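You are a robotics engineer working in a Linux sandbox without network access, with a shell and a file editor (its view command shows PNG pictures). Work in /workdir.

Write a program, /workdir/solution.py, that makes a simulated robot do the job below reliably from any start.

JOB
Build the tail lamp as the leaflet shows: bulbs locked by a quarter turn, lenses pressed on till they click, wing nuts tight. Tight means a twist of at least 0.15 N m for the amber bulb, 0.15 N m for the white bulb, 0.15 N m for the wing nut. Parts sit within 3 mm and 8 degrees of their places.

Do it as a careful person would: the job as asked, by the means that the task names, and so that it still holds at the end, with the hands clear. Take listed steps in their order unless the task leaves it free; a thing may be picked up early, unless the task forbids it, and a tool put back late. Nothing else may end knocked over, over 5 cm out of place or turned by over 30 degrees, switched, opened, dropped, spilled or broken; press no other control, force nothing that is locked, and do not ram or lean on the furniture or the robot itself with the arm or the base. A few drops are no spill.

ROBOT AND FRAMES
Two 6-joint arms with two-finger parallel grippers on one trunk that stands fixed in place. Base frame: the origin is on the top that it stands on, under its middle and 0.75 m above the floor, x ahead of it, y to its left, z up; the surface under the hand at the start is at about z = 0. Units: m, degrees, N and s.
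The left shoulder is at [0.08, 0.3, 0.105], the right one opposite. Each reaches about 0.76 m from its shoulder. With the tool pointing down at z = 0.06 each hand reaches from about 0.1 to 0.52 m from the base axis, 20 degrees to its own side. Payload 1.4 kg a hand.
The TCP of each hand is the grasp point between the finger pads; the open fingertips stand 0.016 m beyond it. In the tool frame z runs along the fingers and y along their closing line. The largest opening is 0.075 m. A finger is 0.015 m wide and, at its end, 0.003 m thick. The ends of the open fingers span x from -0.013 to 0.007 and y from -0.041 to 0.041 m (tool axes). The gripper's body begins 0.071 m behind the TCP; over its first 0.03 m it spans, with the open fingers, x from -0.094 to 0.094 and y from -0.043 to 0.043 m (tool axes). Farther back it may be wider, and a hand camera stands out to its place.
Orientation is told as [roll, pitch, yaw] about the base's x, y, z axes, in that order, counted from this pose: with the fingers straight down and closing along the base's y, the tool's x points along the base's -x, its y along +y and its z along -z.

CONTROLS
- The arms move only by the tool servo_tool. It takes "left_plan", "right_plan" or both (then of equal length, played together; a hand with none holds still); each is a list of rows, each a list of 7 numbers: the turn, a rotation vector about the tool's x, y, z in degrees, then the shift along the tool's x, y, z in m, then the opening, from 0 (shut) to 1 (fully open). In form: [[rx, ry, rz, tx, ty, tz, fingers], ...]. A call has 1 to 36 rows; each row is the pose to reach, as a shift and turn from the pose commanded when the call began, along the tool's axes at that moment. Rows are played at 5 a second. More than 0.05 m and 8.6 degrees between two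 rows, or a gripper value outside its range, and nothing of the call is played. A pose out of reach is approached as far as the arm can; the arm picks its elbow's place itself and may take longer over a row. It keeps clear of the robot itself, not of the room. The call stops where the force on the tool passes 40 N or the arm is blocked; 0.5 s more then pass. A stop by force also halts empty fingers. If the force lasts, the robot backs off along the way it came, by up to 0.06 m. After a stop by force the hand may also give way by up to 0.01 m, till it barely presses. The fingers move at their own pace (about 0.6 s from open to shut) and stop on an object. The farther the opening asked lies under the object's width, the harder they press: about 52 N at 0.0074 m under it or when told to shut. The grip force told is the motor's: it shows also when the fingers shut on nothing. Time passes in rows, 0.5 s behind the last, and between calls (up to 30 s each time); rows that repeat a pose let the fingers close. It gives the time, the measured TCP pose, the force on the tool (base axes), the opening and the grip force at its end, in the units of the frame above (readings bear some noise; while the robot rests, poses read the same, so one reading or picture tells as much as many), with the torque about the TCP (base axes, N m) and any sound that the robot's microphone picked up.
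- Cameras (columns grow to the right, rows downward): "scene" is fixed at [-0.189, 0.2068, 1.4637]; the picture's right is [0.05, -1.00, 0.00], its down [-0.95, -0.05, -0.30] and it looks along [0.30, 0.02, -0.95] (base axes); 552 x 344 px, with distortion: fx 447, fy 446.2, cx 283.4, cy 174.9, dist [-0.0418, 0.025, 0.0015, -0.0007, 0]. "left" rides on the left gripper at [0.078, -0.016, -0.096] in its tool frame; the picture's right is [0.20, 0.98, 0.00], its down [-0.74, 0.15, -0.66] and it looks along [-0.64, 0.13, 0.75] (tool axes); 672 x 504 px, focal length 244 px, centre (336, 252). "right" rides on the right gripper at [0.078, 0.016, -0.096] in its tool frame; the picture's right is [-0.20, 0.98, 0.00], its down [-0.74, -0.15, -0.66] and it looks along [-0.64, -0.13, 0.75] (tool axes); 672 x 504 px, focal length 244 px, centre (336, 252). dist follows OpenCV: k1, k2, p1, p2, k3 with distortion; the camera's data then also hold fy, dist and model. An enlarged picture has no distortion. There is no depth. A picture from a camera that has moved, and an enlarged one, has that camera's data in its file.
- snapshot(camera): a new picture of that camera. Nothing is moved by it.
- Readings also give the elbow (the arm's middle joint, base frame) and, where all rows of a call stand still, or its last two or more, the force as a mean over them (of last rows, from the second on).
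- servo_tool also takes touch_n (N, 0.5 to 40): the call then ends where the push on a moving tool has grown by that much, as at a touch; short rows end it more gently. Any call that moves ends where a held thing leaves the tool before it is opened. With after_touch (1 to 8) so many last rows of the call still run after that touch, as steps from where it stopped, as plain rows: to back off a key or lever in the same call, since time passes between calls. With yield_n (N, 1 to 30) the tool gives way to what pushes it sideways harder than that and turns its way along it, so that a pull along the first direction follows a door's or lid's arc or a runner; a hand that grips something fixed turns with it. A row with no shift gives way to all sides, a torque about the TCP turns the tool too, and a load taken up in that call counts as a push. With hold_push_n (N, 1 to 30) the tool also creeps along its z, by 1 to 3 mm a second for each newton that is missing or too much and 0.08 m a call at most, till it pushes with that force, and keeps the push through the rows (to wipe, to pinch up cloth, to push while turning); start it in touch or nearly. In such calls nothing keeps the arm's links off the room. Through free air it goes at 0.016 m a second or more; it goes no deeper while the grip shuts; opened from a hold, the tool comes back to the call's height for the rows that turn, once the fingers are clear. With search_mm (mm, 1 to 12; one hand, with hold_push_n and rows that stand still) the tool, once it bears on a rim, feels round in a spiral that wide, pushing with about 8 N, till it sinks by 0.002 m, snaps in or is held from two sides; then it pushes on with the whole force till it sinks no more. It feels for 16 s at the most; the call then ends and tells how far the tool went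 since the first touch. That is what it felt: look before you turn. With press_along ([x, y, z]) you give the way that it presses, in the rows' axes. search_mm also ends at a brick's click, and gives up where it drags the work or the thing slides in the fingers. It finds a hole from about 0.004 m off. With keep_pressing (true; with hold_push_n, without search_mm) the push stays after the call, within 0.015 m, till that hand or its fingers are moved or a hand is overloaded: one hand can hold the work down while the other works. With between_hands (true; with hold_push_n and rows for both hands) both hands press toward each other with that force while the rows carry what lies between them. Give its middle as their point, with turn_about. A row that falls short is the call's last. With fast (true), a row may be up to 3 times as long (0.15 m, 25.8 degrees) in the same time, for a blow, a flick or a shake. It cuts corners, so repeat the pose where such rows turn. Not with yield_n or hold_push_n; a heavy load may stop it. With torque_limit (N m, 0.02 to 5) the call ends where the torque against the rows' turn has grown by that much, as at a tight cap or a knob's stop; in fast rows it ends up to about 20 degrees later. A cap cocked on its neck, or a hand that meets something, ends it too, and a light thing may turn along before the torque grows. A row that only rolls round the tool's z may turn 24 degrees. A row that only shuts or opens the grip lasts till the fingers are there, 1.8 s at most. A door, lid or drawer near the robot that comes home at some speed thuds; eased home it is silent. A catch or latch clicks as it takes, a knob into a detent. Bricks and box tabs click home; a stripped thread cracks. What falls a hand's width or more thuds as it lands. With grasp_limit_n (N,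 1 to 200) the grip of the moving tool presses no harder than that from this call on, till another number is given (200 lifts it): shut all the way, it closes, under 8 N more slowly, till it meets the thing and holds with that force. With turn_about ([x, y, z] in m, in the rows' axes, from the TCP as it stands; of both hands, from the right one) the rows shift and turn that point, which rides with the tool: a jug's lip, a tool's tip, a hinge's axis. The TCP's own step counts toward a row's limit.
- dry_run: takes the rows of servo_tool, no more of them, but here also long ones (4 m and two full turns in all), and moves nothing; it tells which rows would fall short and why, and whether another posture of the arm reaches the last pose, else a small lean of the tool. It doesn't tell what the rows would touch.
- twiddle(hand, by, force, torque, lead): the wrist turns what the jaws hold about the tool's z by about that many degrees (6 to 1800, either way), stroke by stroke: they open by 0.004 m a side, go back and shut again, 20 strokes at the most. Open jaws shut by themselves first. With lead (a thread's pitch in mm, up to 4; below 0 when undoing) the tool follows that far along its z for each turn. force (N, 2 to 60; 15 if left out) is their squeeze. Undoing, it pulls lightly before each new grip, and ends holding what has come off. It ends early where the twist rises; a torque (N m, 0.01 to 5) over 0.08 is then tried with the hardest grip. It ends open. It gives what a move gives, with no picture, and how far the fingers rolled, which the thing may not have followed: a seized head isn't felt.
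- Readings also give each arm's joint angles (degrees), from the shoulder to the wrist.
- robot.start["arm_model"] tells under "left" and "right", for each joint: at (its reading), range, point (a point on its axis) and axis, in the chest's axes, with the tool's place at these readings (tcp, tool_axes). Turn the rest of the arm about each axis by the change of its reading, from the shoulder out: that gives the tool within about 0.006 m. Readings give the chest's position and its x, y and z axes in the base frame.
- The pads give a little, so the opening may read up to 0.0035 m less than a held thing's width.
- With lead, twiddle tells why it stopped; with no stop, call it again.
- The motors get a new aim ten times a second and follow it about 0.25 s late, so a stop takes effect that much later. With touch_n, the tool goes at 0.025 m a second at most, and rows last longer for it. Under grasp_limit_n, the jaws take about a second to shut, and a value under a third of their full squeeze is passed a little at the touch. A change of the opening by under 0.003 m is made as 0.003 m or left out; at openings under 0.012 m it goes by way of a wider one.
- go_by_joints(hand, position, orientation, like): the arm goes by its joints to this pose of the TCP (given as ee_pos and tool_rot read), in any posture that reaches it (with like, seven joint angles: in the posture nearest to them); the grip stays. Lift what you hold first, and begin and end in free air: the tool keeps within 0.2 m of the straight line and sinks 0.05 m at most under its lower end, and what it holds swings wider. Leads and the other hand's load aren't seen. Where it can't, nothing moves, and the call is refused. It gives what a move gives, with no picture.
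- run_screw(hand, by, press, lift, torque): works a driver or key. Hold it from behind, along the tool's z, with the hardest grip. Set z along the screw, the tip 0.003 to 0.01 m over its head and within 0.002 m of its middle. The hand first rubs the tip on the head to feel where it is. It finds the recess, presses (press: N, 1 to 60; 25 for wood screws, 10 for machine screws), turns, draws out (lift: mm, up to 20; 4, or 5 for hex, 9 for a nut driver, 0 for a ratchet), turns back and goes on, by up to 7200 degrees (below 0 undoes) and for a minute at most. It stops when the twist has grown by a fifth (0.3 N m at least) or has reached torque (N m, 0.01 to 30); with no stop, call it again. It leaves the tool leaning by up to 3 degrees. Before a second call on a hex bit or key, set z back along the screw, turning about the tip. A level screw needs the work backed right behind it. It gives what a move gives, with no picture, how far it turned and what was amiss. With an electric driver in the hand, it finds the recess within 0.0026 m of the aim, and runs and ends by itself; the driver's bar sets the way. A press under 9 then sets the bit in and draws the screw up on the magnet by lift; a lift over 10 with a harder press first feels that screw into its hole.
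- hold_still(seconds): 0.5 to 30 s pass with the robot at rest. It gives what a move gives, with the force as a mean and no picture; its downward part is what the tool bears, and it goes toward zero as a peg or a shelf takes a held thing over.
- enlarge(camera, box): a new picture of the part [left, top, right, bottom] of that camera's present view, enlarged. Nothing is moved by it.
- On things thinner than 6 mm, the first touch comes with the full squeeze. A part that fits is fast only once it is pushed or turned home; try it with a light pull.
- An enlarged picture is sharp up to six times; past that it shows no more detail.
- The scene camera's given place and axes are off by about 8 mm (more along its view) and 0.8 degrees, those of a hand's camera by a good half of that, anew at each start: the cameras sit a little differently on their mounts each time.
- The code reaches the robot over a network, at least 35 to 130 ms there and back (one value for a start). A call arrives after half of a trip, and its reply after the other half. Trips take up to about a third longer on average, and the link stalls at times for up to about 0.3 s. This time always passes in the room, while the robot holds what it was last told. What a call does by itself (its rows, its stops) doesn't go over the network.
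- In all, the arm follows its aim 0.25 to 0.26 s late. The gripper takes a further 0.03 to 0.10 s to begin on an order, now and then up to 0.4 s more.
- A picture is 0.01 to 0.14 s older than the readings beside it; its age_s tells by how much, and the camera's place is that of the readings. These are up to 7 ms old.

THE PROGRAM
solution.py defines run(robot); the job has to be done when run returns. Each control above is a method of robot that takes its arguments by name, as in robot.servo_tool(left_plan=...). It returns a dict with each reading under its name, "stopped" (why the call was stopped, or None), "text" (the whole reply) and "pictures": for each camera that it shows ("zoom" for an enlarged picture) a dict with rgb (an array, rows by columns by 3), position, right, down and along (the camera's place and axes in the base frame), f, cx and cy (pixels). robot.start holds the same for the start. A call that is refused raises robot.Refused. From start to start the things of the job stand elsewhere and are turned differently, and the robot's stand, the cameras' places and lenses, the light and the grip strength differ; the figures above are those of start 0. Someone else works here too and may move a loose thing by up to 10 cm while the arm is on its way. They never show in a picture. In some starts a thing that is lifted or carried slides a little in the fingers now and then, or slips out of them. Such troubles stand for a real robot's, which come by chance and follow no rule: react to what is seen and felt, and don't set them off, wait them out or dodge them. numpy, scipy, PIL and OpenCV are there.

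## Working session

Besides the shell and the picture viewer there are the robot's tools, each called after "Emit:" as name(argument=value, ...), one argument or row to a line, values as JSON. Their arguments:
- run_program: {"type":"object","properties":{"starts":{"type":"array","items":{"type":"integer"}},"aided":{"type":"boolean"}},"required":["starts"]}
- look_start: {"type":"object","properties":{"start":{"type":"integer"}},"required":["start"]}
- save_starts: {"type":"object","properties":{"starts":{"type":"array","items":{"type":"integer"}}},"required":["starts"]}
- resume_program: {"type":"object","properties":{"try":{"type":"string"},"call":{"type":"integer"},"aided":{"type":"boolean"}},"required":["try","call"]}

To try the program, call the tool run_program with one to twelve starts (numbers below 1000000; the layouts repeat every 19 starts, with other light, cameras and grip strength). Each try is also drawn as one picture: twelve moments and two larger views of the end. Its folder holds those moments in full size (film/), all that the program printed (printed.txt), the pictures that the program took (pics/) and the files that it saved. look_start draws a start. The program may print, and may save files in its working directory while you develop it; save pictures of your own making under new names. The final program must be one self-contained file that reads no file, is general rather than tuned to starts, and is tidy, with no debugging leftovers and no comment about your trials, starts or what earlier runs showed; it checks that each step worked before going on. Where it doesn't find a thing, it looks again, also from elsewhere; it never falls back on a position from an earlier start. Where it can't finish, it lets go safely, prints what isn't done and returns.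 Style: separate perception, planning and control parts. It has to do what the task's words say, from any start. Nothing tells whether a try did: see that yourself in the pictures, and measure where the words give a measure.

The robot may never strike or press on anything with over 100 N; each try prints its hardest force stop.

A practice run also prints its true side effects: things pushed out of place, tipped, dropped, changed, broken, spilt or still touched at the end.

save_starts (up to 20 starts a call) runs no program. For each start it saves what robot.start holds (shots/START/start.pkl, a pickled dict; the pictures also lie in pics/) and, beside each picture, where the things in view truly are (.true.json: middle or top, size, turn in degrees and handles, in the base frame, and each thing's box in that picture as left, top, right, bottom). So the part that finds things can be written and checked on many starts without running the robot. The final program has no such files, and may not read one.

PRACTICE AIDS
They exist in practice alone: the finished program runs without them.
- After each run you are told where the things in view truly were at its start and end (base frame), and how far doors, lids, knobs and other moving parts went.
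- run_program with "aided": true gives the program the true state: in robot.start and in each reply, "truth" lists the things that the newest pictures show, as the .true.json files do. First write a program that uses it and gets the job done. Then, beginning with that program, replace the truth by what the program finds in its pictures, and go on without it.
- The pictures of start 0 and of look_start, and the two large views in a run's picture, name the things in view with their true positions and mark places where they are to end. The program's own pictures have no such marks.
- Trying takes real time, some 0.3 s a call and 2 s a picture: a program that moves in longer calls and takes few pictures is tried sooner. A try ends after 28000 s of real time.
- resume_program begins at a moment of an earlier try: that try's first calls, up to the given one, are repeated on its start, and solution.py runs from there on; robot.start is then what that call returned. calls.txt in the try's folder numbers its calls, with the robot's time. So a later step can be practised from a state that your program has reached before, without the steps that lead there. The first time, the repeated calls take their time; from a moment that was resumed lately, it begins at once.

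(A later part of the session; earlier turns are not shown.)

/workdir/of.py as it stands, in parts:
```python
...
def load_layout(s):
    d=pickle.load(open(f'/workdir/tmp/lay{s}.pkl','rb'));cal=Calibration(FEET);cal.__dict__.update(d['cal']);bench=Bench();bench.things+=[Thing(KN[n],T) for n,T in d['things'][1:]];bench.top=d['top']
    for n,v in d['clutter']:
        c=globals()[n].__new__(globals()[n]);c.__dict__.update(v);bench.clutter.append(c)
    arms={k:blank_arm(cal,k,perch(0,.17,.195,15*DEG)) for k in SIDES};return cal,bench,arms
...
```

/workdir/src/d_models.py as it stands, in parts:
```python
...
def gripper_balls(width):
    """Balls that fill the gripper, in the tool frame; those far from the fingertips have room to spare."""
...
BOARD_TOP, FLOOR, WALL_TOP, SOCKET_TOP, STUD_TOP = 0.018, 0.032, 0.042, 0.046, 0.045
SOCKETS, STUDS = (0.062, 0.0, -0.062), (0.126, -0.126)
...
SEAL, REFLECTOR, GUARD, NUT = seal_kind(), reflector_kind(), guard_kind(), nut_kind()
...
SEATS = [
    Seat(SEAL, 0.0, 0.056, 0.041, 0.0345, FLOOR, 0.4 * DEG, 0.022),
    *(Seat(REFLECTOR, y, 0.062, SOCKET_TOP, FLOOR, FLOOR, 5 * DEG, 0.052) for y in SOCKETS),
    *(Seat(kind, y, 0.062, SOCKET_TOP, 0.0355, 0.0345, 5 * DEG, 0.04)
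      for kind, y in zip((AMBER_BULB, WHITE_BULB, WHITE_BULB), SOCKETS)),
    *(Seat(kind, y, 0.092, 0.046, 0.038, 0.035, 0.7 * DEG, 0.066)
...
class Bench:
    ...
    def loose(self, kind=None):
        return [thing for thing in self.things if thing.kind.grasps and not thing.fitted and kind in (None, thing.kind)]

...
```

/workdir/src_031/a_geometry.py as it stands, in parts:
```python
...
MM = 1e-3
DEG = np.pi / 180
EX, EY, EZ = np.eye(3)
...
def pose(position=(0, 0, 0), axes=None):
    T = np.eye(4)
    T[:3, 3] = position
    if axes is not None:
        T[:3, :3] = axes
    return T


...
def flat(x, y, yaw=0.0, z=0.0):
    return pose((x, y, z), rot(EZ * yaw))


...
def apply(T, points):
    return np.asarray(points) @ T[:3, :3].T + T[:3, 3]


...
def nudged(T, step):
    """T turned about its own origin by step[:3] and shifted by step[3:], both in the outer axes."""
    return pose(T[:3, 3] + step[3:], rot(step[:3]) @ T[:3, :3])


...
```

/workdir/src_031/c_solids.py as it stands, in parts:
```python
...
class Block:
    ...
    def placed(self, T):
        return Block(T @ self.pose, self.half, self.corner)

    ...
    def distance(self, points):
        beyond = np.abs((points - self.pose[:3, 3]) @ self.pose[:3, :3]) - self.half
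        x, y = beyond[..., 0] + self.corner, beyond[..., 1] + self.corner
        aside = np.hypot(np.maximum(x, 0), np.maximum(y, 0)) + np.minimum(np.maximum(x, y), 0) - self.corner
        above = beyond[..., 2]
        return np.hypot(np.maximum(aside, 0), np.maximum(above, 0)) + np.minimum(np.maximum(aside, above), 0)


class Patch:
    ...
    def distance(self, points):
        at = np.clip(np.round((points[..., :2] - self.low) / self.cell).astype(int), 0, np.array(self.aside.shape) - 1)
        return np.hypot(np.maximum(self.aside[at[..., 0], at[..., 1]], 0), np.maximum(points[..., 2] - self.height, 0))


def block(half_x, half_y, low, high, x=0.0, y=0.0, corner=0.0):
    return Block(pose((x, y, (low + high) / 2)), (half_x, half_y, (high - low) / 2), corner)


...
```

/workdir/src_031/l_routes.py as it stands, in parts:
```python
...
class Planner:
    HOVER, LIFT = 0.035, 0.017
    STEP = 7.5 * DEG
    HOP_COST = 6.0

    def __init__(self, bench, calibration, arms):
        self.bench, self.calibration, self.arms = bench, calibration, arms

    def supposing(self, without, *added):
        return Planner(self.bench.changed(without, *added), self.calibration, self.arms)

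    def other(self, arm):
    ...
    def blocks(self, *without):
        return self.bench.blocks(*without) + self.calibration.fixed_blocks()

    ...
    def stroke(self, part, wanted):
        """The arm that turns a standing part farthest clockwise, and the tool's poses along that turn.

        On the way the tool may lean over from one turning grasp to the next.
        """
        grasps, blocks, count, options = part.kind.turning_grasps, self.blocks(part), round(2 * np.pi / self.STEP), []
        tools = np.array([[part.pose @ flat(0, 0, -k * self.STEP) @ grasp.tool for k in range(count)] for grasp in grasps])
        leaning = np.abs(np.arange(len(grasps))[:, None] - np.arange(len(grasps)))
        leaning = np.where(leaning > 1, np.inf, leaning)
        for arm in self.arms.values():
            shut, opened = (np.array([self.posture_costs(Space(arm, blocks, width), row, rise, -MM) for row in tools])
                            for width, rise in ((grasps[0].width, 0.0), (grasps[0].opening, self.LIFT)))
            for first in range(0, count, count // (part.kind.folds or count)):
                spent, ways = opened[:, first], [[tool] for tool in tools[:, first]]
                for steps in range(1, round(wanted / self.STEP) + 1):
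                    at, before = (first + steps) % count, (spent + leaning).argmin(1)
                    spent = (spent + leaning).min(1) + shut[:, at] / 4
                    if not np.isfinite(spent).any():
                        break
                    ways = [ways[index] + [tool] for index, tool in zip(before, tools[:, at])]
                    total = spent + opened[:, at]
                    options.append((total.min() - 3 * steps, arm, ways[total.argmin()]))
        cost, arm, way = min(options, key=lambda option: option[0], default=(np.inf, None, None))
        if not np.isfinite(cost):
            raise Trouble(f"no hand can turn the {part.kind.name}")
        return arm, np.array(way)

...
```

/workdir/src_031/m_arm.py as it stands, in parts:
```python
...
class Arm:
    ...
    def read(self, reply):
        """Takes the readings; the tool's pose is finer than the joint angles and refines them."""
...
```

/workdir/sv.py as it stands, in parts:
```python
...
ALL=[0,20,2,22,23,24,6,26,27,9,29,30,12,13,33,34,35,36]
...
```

```bash
cd /workdir && awk '/CHECKPOINT seat11/{p=1} p' runs/031_start41/out.txt | grep -E 'fit wing|stroke|resists|<<|inspect' | cut -c1-150 | sed -n '8,70p'
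```

```text
 694  986.1      fit wing_nut 120 0.82 [ 0.01  0.02  1.52  2.78 -3.77 -0.46]
 697  990.8      fit wing_nut 114 0.87 [ 0.04 -0.01 -0.17 -0.5  -1.74 -1.2 ]
 704 1002.5      fit wing_nut 96 0.72 [-0.17  0.04  0.02 -0.45  0.27  0.22]
 704 1002.5      fit wing_nut 96 0.72 [-0.4   0.33  0.06 -0.88 -0.43  1.19]
 708 1006.4      fit wing_nut 94 0.64 [-0.21  0.09 -0.04 -0.43  0.31  0.18]
 708 1006.4      fit wing_nut 94 0.69 [-1.61  1.57  0.14 -0.73 -0.16  0.95]
 712 1008.9      fit wing_nut 94 0.66 [-0.27  0.18 -0.03 -0.42  0.32  0.19]
 712 1008.9      fit wing_nut 95 0.71 [-1.34  1.36  0.16 -0.84 -0.37  1.19]
 721 1020.4      fit wing_nut 90 0.7 [ 0.    0.   -0.17  0.66  0.08  0.63]
 729 1038.3    stroke wing nut[  0 126  49] wing nut y0.126 3.142 -> (left False)
 733 1046.5      fit wing_nut 30 0.77 [0.   0.   3.94 0.4  0.2  0.71]
 742 1064.6    stroke wing nut[  0 126  49] wing nut y0.126 3.142 -> (left False)
 746 1072.7      fit wing_nut 60 0.57 [  0.     0.   -20.27   0.52   0.39   0.8 ]
 746 1072.7    stroke wing nut[  0 126  49] wing nut y0.126 3.142 -> (left False)
 749 1075.9      fit wing_nut 95 0.77 [ 0.    0.    5.07  0.62 -0.03  0.53]
 757 1092.6    stroke wing nut[  0 126  48] wing nut y0.126 3.142 -> (left False)
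 761 1100.8      fit wing_nut 32 0.72 [ 0.    0.    3.08  1.13 -0.29  0.19]
 769 1119.2    stroke wing nut[  0 126  48] wing nut y0.126 3.142 -> (left False)
 773 1127.2      fit wing_nut 50 0.4 [ 0.    0.    0.02  0.36 -1.11 -2.4 ]
 781 1144.2    stroke wing nut[  0 126  47] wing nut y0.126 3.142 -> (left False)
 785 1152.2      fit wing_nut 60 0.63 [  0.     0.   -15.05   0.65   0.13  -0.  ]
 785 1152.2    stroke wing nut[  0 126  47] wing nut y0.126 3.142 -> (left False)
 788 1155.0      fit wing_nut 44 0.48 [ 0.    0.   -6.8  -0.13  0.11  0.15]
 796 1171.7    stroke wing nut[  0 126  47] wing nut y0.126 3.142 -> (left False)
 800 1179.8      fit wing_nut 56 0.38 [ 0.    0.   -8.42 -1.03 -0.73 -2.01]
 808 1197.8    stroke wing nut[  0 126  46] wing nut y0.126 3.142 -> (left False)
 812 1205.7      fit wing_nut 33 0.42 [  0.     0.   -22.29   0.85  -1.81  -3.53]
 821 1224.6    stroke wing nut[  0 126  46] wing nut y0.126 3.142 -> (left False)
 825 1232.5      fit wing_nut 40 0.4 [  0.     0.   -12.81   1.13  -1.59  -3.8 ]
 834 1251.6    stroke wing nut[  0 126  46] wing nut y0.126 3.142 -> (left False)
 838 1259.6      fit wing_nut 25 0.56 [  0.     0.   -13.22   2.4   -0.58  -2.39]
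 846 1277.8    stroke wing nut[  0 126  45] wing nut y0.126 3.142 -> (left False)
 850 1285.7      fit wing_nut 107 0.48 [  0.     0.   -15.54  -0.22   0.27   0.09]
 850 1285.7    stroke wing nut[  0 126  45] wing nut y0.126 3.142 -> (left False)
 853 1288.8      fit wing_nut 40 0.75 [ 0.    0.   -3.35  0.76 -0.98 -2.51]
 861 1304.6    stroke wing nut[  0 126  45] wing nut y0.126 3.142 -> (left False)
 865 1312.6      fit wing_nut 68 0.37 [  0.     0.   -12.04   1.06  -1.04  -2.26]
 874 1333.1    stroke wing nut[  0 126  44] wing nut y0.126 3.142 -> (left False)
 878 1341.2      fit wing_nut 108 0.74 [  0.     0.   -26.97  -0.12   0.13   0.17]
 878 1341.2    stroke wing nut[  0 126  44] wing nut y0.126 3.142 -> (left False)
 881 1344.5      fit wing_nut 47 0.51 [ 0.    0.   -4.43 -0.23 -0.87 -1.72]
 885 1354.6    << servo_tool stopped in row 12 (left hand): the torque grew by the amount asked; the commanded pose is now the measured one
 887 1357.8    resists left wing nut[  0 126  44] -> True
 887 1357.8   ST resists l tcp [ -4.4 124.6  55.9] w 12.0 slack [-0.1 -0.1  0.1 -1.2 -1.7  4.8] F [ 0.6 -1.5  1.6] T [0.21 0.13 0.46]
 890 1361.8    stroke wing nut[  0 126  44] wing nut y0.126 3.142 -> (left True)
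 892 1361.8      fit wing_nut 110 0.64 [ 0.05  0.09 -2.33  0.05  0.01  0.59]
 892 1361.8    inspect left wing nut[  0 126  44] -> [ 0.05  0.09 -2.33  0.03  0.02  0.59]
 896 1370.6      fit wing_nut 30 0.8 [ 0.    0.   -1.   -0.11  0.57  0.  ]
 897 1370.6      fit wing_nut 149 0.79 [-0.07 -0.01  0.81  0.12 -0.49 -0.6 ]
 900 1376.5      fit wing_nut 136 0.82 [ 0.05 -0.03  0.67 -0.16  0.4  -0.01]
 907 1388.5      fit wing_nut 118 0.65 [-0.08  0.24 -0.32  0.15 -0.16 -0.22]
 907 1388.5      fit wing_nut 119 0.39 [-0.06  0.06 -0.11 -2.92 -1.56 -2.09]
 917 1410.2      fit wing_nut 27 0.89 [ 0.    0.    5.37 -2.41 -2.11  0.  ]
 918 1410.2      fit wing_nut 123 0.79 [ 0.    0.04 -0.77 -2.04  0.3   0.01]
 921 1414.4      fit wing_nut 115 0.77 [ 0.05  0.02 -0.13  0.49  0.16 -0.82]
 931 1431.2      fit wing_nut 99 0.69 [-0.02  0.14 -0.04  0.56 -0.08  0.01]
 931 1431.2      fit wing_nut 98 0.67 [-1.01 -0.96  0.13  0.99 -0.72 -0.95]
 935 1435.2      fit wing_nut 101 0.67 [-0.12  0.07 -0.1   0.5  -0.04  0.05]
 935 1435.2      fit wing_nut 98 0.71 [-1.36 -1.23  0.15  0.88 -0.67 -0.9 ]
 947 1446.8      fit wing_nut 101 0.65 [-0.1   0.12 -0.11  0.48 -0.05  0.07]
 947 1446.8      fit wing_nut 98 0.71 [-1.71 -1.58  0.17  0.89 -0.65 -0.86]
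 959 1457.6      fit wing_nut 101 0.62 [-0.18  0.04 -0.11  0.49 -0.04  0.1 ]
 959 1457.6      fit wing_nut 98 0.69 [-1.89 -1.76  0.12  0.96 -0.74 -1.  ]
```

```bash
cd /workdir && sed -i 's/row, rise, -MM) for row in tools/row, rise) for row in tools/' src/l_routes.py && cat > t49.py <<'EOF'
from of import *
g=float(sys.argv[1])*MM
GUARD.blocks[2:]=[block(0.016+g,0.1+g,0,0.057,corner=0.002+g),block(0.016+g,0.096+g,0,0.063+g)]
for s in ALL:
    cal,bench,arms=load_layout(s);pl=Planner(bench,cal,arms);o=''
    for seat in SEATS:
        part=bench.loose(seat.kind)[0];part.pose=flat(0,seat.y,0,seat.home);part.fitted=True
        if seat.kind is NUT:
            yaw=0;L=[]
            for k in range(5):
                part.pose=flat(0,seat.y,yaw,seat.home)
                try: a,w=pl.stroke(part,180*DEG)
                except Trouble: L.append('X');break
                t=(len(w)-1)*7.5;L.append(f'{a.side[0]}{t:.0f}/{np.arccos(-w[:,2,2]).max()/DEG:.0f}');yaw-=(t+np.random.uniform(-10,10))*DEG
            o+=' | '+' '.join(L)
        elif part.kind.turning_grasps and g==0:
            try: a,w=pl.stroke(part,135*DEG);o+=f' {a.side[0]}{len(w)*7.5-7.5:.0f}'
            except Trouble: o+=' X'
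    print(s%19,o,flush=True)
EOF
(python3 t49.py 0 > tmp/r1.txt 2>&1 & python3 t49.py 4 > tmp/r2.txt 2>&1; wait); cat tmp/r1.txt; echo; cat tmp/r2.txt
```

```text
0  l135 l135 l135 | X | X
1  l135 r135 r135 | X | X
2  l135 X r135 | X | X
3  l135 l135 l135 | X | X
4  l135 l135 l135 | X | X
5  l135 l135 l135 | X | X
6  l135 r135 r135 | X | X
7  l135 l135 l135 | X | X
8  l135 r135 r135 | X | X
9  l135 l135 l135 | X | X
10  r135 r135 r135 | X | X
11  l135 l135 l135 | X | X
12  l135 l135 l135 | X | X
13  r135 r135 r135 | X | X
14  l135 r135 r135 | X | X
15  l135 l135 r135 | X | X
16  r135 r135 r135 | X | X
17  l135 r135 r135 | X | X

0  | X | X
1  | X | X
2  | X | X
3  | X | X
4  | X | X
5  | X | X
6  | X | X
7  | X | X
8  | X | X
9  | X | X
10  | X | X
11  | X | X
12  | X | X
13  | X | X
14  | X | X
15  | X | X
16  | X | X
17  | X | X
```

```bash
cd /workdir && cat > t50.py <<'EOF'
from of import *
cal,bench,arms=load_layout(3+19);pl=Planner(bench,cal,arms)
for seat in SEATS[:12]:
    part=bench.loose(seat.kind)[0];part.pose=flat(0,seat.y,0,seat.home);part.fitted=True
cage=[b.placed(flat(0,0,0,FLOOR)) for b in GUARD.blocks]
print('lean rows, yaw cols; gap to cage, width 13 and 20')
for w in (.013,.02):
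  balls=gripper_balls(w)
  for g,lean in zip(NUT.turning_grasps,range(-8,37,4)):
    row=[]
    for k in range(0,48,2):
        c=apply(part.pose@flat(0,0,-k*7.5*DEG)@g.tool,balls[:,:3]);row.append(min((b.distance(c)-balls[:,3]).min() for b in cage[2:]))
    print(f'{lean:3d}',' '.join(f'{x*1e3:3.0f}' for x in row),'| foot',round(min((b.distance(c)-balls[:,3]).min() for b in cage[:2])*1e3,1))
EOF
python3 t50.py
```

```text
lean rows, yaw cols; gap to cage, width 13 and 20
 -8  -2  -5 -10 -12 -18 -20 -12 -20 -18 -12 -10  -5  -2   2   6  10  15  18  20  18  15  10   6   2 | foot 4.7
 -4  -1  -5  -8 -14 -17 -17 -11 -17 -17 -14  -8  -5  -1   1   4   8  12  16  19  16  12   8   4   1 | foot 4.9
  0  -1  -5  -8 -13 -14 -14 -11 -14 -14 -13  -8  -5  -1   0   3   5   9  13  17  13   9   5   3   0 | foot 5.1
  4  -1  -3  -8 -11 -12 -11 -11 -11 -12 -11  -8  -3  -1  -0   1   3   6  10  14  10   6   3   1  -0 | foot 4.9
  8  -1  -2  -6  -8  -9  -8  -8  -8  -9  -8  -6  -2  -1  -1  -1   1   3   6  10   6   3   1  -1  -1 | foot 4.6
 12  -1  -1  -4  -6  -6  -6  -6  -6  -6  -6  -4  -1  -1  -2  -2  -2   0   3   7   3   0  -2  -2  -2 | foot 4.4
 16  -1   1  -3  -4  -4  -3  -3  -3  -4  -4  -3   1  -1  -3  -4  -4  -3  -0   3  -0  -3  -4  -4  -3 | foot 4.2
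 20  -2   2  -1  -1  -1  -1   0  -1  -1  -1  -1   2  -2  -5  -6  -7  -6  -4  -0  -4  -6  -7  -6  -5 | foot 4.0
 24  -2   3   2   1   1   2   4   2   1   1   2   3  -2  -6  -8  -9  -9  -7  -3  -7  -9  -9  -8  -6 | foot 3.8
 28  -0   3   3   4   4   6   8   6   4   4   3   3  -0  -8 -11 -11 -12 -12 -12 -12 -12 -11 -11  -8 | foot 3.6
 32   0   4   5   6   7   9  12   9   7   6   5   4   0  -7 -13 -14 -14 -19 -21 -19 -14 -14 -13  -7 | foot 3.4
 36   0   5   7   9  11  13  16  13  11   9   7   5   0  -4 -13 -16 -16 -19 -24 -19 -16 -16 -13  -4 | foot 3.2
 -8  -4  -8 -10 -15 -20 -20  -8 -20 -20 -15 -10  -8  -4  -1   3   8  14  17  20  17  14   8   3  -1 | foot 4.7
 -4  -4  -8  -9 -16 -18 -17  -8 -17 -18 -16  -9  -8  -4  -2   1   6  11  16  19  16  11   6   1  -2 | foot 4.9
  0  -4  -6 -11 -14 -16 -15  -8 -15 -16 -14 -11  -6  -4  -2  -0   3   7  12  17  12   7   3  -0  -2 | foot 5.1
  4  -4  -5 -11 -12 -13 -12  -8 -12 -13 -12 -11  -5  -4  -3  -2   1   4   9  14   9   4   1  -2  -3 | foot 4.9
  8  -4  -5  -9 -10 -11  -9  -7  -9 -11 -10  -9  -5  -4  -4  -3  -2   1   6  11   6   1  -2  -3  -4 | foot 4.6
 12  -4  -4  -6  -8  -8  -6  -5  -6  -8  -8  -6  -4  -4  -5  -5  -4  -2   2   7   2  -2  -4  -5  -5 | foot 4.4
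 16  -4  -3  -5  -6  -6  -3  -3  -3  -6  -6  -5  -3  -4  -6  -7  -6  -5  -1   4  -1  -5  -6  -7  -6 | foot 4.2
 20  -5  -1  -3  -4  -3  -1   0  -1  -3  -4  -3  -1  -5  -7  -9  -9  -8  -5   1  -5  -8  -9  -9  -7 | foot 4.0
 24  -5  -0  -1  -1   0   2   4   2   0  -1  -1  -0  -5  -9 -11 -11 -11  -8  -3  -8 -11 -11 -11  -9 | foot 3.8
 28  -3   0   0   1   3   5   8   5   3   1   0   0  -3 -10 -12 -12 -12 -12 -12 -12 -12 -12 -12 -10 | foot 3.6
 32  -3   1   2   4   6   9  12   9   6   4   2   1  -3  -9 -14 -14 -14 -19 -21 -19 -14 -14 -14  -9 | foot 3.4
 36  -3   3   4   6   9  13  17  13   9   6   4   3  -3  -6 -14 -16 -16 -19 -24 -19 -16 -16 -14  -6 | foot 3.2
```

```bash
cd /workdir && python3 - <<'EOF'
def sub(f,a,b,n=1):
    s=open(f).read();assert s.count(a)>=1,(f,a);open(f,'w').write(s.replace(a,b,n))
f='src/l_routes.py'
sub(f,'''        On the way the tool may lean over from one turning grasp to the next.
        """
''','''        The tool tilts away from the housing's middle, and may lean over from one turning grasp to the next.
        """
''')
sub(f,'''        tools = np.array([[part.pose @ flat(0, 0, -k * self.STEP) @ grasp.tool for k in range(count)] for grasp in grasps])
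''','''        tilt = np.r_[-self.TILT * part.pose[1, 3] / STUDS[0], np.zeros(5)]
        tools = np.array([[nudged(part.pose @ flat(0, 0, -k * self.STEP) @ grasp.tool @ pose(EZ * 0.012), tilt)
                           @ pose(EZ * -0.012) for k in range(count)] for grasp in grasps])
''')
sub(f,'''    STEP = 7.5 * DEG
''','''    STEP, TILT = 7.5 * DEG, 8 * DEG
''')
sub('t49.py',"GUARD.blocks[2:]","Planner.TILT=float(sys.argv[2])*DEG\nGUARD.blocks[2:]")
EOF
(python3 t49.py 0 7 > tmp/r1.txt 2>&1 & python3 t49.py 2 10 > tmp/r2.txt 2>&1; wait); cat tmp/r1.txt; echo; cat tmp/r2.txt
```

```text
0  l135 l135 l135 | l82/23 l180/23 l180/23 l180/23 l172/23 | l150/7 l180/20 l172/20 l180/25 l180/20
1  l135 r135 r135 | l135/27 l172/27 l180/27 l172/27 l172/27 | r90/11 r172/23 r172/23 r180/23 r180/23
2  l135 X r135 | l142/27 l172/27 l180/27 l180/27 l180/27 | r98/15 r180/23 r180/23 r172/23 r180/23
3  l135 l135 r135 | l120/27 l172/27 l180/27 l172/27 l180/27 | l128/17 r120/25 r172/23 r172/23 r172/23
4  l135 l135 r135 | l120/27 l180/23 l180/23 l180/23 l180/23 | l128/17 r128/26 r180/23 r172/23 r180/23
5  l135 l135 r135 | l120/27 l172/27 l172/27 l180/27 l180/27 | l128/17 r135/26 r180/23 r180/23 r180/23
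6  l135 r135 r135 | l180/27 l180/23 l180/27 l180/23 l180/23 | r135/8 r180/26 r180/26 r180/26 r180/26
7  l135 l135 r135 | l120/27 l180/23 l180/23 l180/23 l180/23 | l172/11 l180/11 l180/12 l180/11 l172/10
8  l135 r135 r135 | l142/27 l172/27 l180/27 l180/27 l180/27 | r98/15 r180/23 r180/23 r180/23 r180/23
9  l135 l135 l135 | l82/27 l180/23 l180/23 l172/23 l172/23 | l158/11 l180/20 l180/20 l172/12 l180/20
10  r135 r135 r135 | l158/23 l172/23 l172/23 l180/23 l180/23 | r120/15 r172/23 r172/23 r180/23 r180/23
11  l135 l135 r135 | l120/27 l180/23 l180/27 l180/27 l180/23 | l172/11 l180/15 l180/12 l180/12 l180/15
12  l135 l135 r135 | l120/27 l180/23 l180/23 l180/23 l180/27 | l172/11 l180/11 l180/11 l180/12 l180/11
13  r135 r135 r135 | l165/23 l172/23 l172/23 l180/23 l180/23 | r120/15 r172/26 r180/23 r180/23 r172/26
14  l135 r135 r135 | l135/27 l180/27 l180/27 l180/27 l180/27 | r98/15 r180/23 r180/23 r180/23 r180/23
15  l135 l135 r135 | l120/27 l172/27 l180/23 l180/23 l180/23 | l105/17 r158/23 r172/23 r180/23 r172/23
16  r135 r135 r135 | l158/23 l180/23 l172/23 l180/23 l172/23 | r112/11 r172/23 r180/23 r180/23 r180/23
17  l135 r135 r135 | l142/27 l180/27 l180/27 l180/27 l180/27 | r98/11 r180/23 r180/23 r180/23 r180/23

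0  | l82/26 l172/26 l180/26 l172/26 l180/26 | l150/10 l172/22 l180/23 l180/22 l180/23
1  | l135/30 l172/30 l180/26 l180/26 l180/30 | r98/18 r165/26 r180/26 r180/26 r180/26
2  | l142/26 l180/30 l180/26 l180/30 l180/26 | r98/14 r172/26 r172/26 r180/26 r180/26
3  | l120/30 l180/26 l172/26 l172/26 l180/26 | l112/19 r142/26 r180/26 r172/26 r172/26
4  | l120/26 l180/26 l180/26 l180/26 l180/26 | l112/19 r150/26 r180/26 r180/26 r180/26
5  | l120/30 l180/26 l172/26 l172/26 l180/26 | l112/19 r142/26 r180/26 r180/26 r180/26
6  | l180/26 l180/30 l180/26 l180/26 l180/30 | r135/11 r180/28 r172/24 r180/28 r180/28
7  | l120/30 l180/26 l180/26 l180/26 l180/26 | l172/16 l180/18 l180/21 l180/17 l180/21
8  | l142/26 l180/26 l180/30 l180/26 l180/26 | r98/14 r180/26 r180/26 r180/26 r180/26
9  | l82/26 l180/26 l180/26 l180/26 l172/26 | l158/10 l172/18 l180/22 l172/15 l180/23
10  | l158/26 l180/26 l180/26 l180/26 l172/26 | r120/14 r165/25 r180/26 r180/26 r180/26
11  | l120/30 l180/26 l180/26 l180/26 l180/26 | l120/19 r128/25 r180/26 r180/26 r172/26
12  | l120/30 l180/26 l172/26 l180/26 l180/26 | l120/19 r135/25 r180/26 r180/26 r180/30
13  | l165/26 l180/26 l172/26 l180/26 l180/26 | r120/14 r180/26 r180/26 r172/25 r180/26
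14  | l135/30 l172/30 l180/30 l180/26 l180/30 | r98/14 r172/26 r180/26 r172/26 r180/26
15  | l120/30 l180/26 l180/26 l180/26 l180/26 | l105/22 r150/26 r180/26 r180/26 r180/26
16  | l158/26 l172/26 l180/26 l180/26 l180/26 | r120/18 r180/26 r172/25 r172/25 r172/25
17  | l142/30 l172/26 l180/26 l180/26 l180/26 | r98/14 r180/26 r180/26 r180/26 r180/26
```

```bash
cd /workdir && grep -h ' inspect ' runs/031_start*/out.txt | awk '{k=$4; sub(/\[.*/,"",k); k2=$5; sub(/\[.*/,"",k2); n=$6; sub(/\[.*/,"",n); key=k2" "(n~/^[a-z]/?n:""); c[key]++; if ($0~/None/) z[key]++} END{for(k in c) print k,c[k],z[k]+0}'; grep -h ' inspect ' runs/031_start*/out.txt | grep -v None | sed 's/.*inspect [a-z]* //; s/\[[^]]*\] -> //; s/[][]/ /g' | awk '{n=NF; k=$1" "(n>7?$2:""); for(i=0;i<6;i++){v=$(n-5+i); if(v<0)v=-v; if(v>m[k,i])m[k,i]=v}; ks[k]=1} END{for(k in ks){printf "%-14s",k; for(i=0;i<6;i++) printf " %5.2f",m[k,i]; print ""}}'
```

```text
reflector  33 0
white bulb 16 0
red lens 5 0
amber lens 5 0
wing nut 8 2
guard  5 0
white lens 5 0
seal  11 0
amber bulb 8 0
reflector       0.44  0.41  0.00  0.84  1.09  0.46
white bulb      1.37  1.85  0.00  1.11  0.86  0.50
red lens        0.62  0.19  0.26  0.47  1.75  1.43
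amber lens      0.23  0.56  0.40  0.52  0.58  0.51
wing nut        8.93  3.89  2.42  1.14  2.73  3.75
guard           0.14  0.38  0.39  0.87  1.20  0.67
white lens      0.85  0.43  0.44  0.34  0.65  0.77
seal            0.23  0.51  0.22  0.60  0.76  0.35
amber bulb      1.24  1.19  0.00  0.87  0.65  0.45
```

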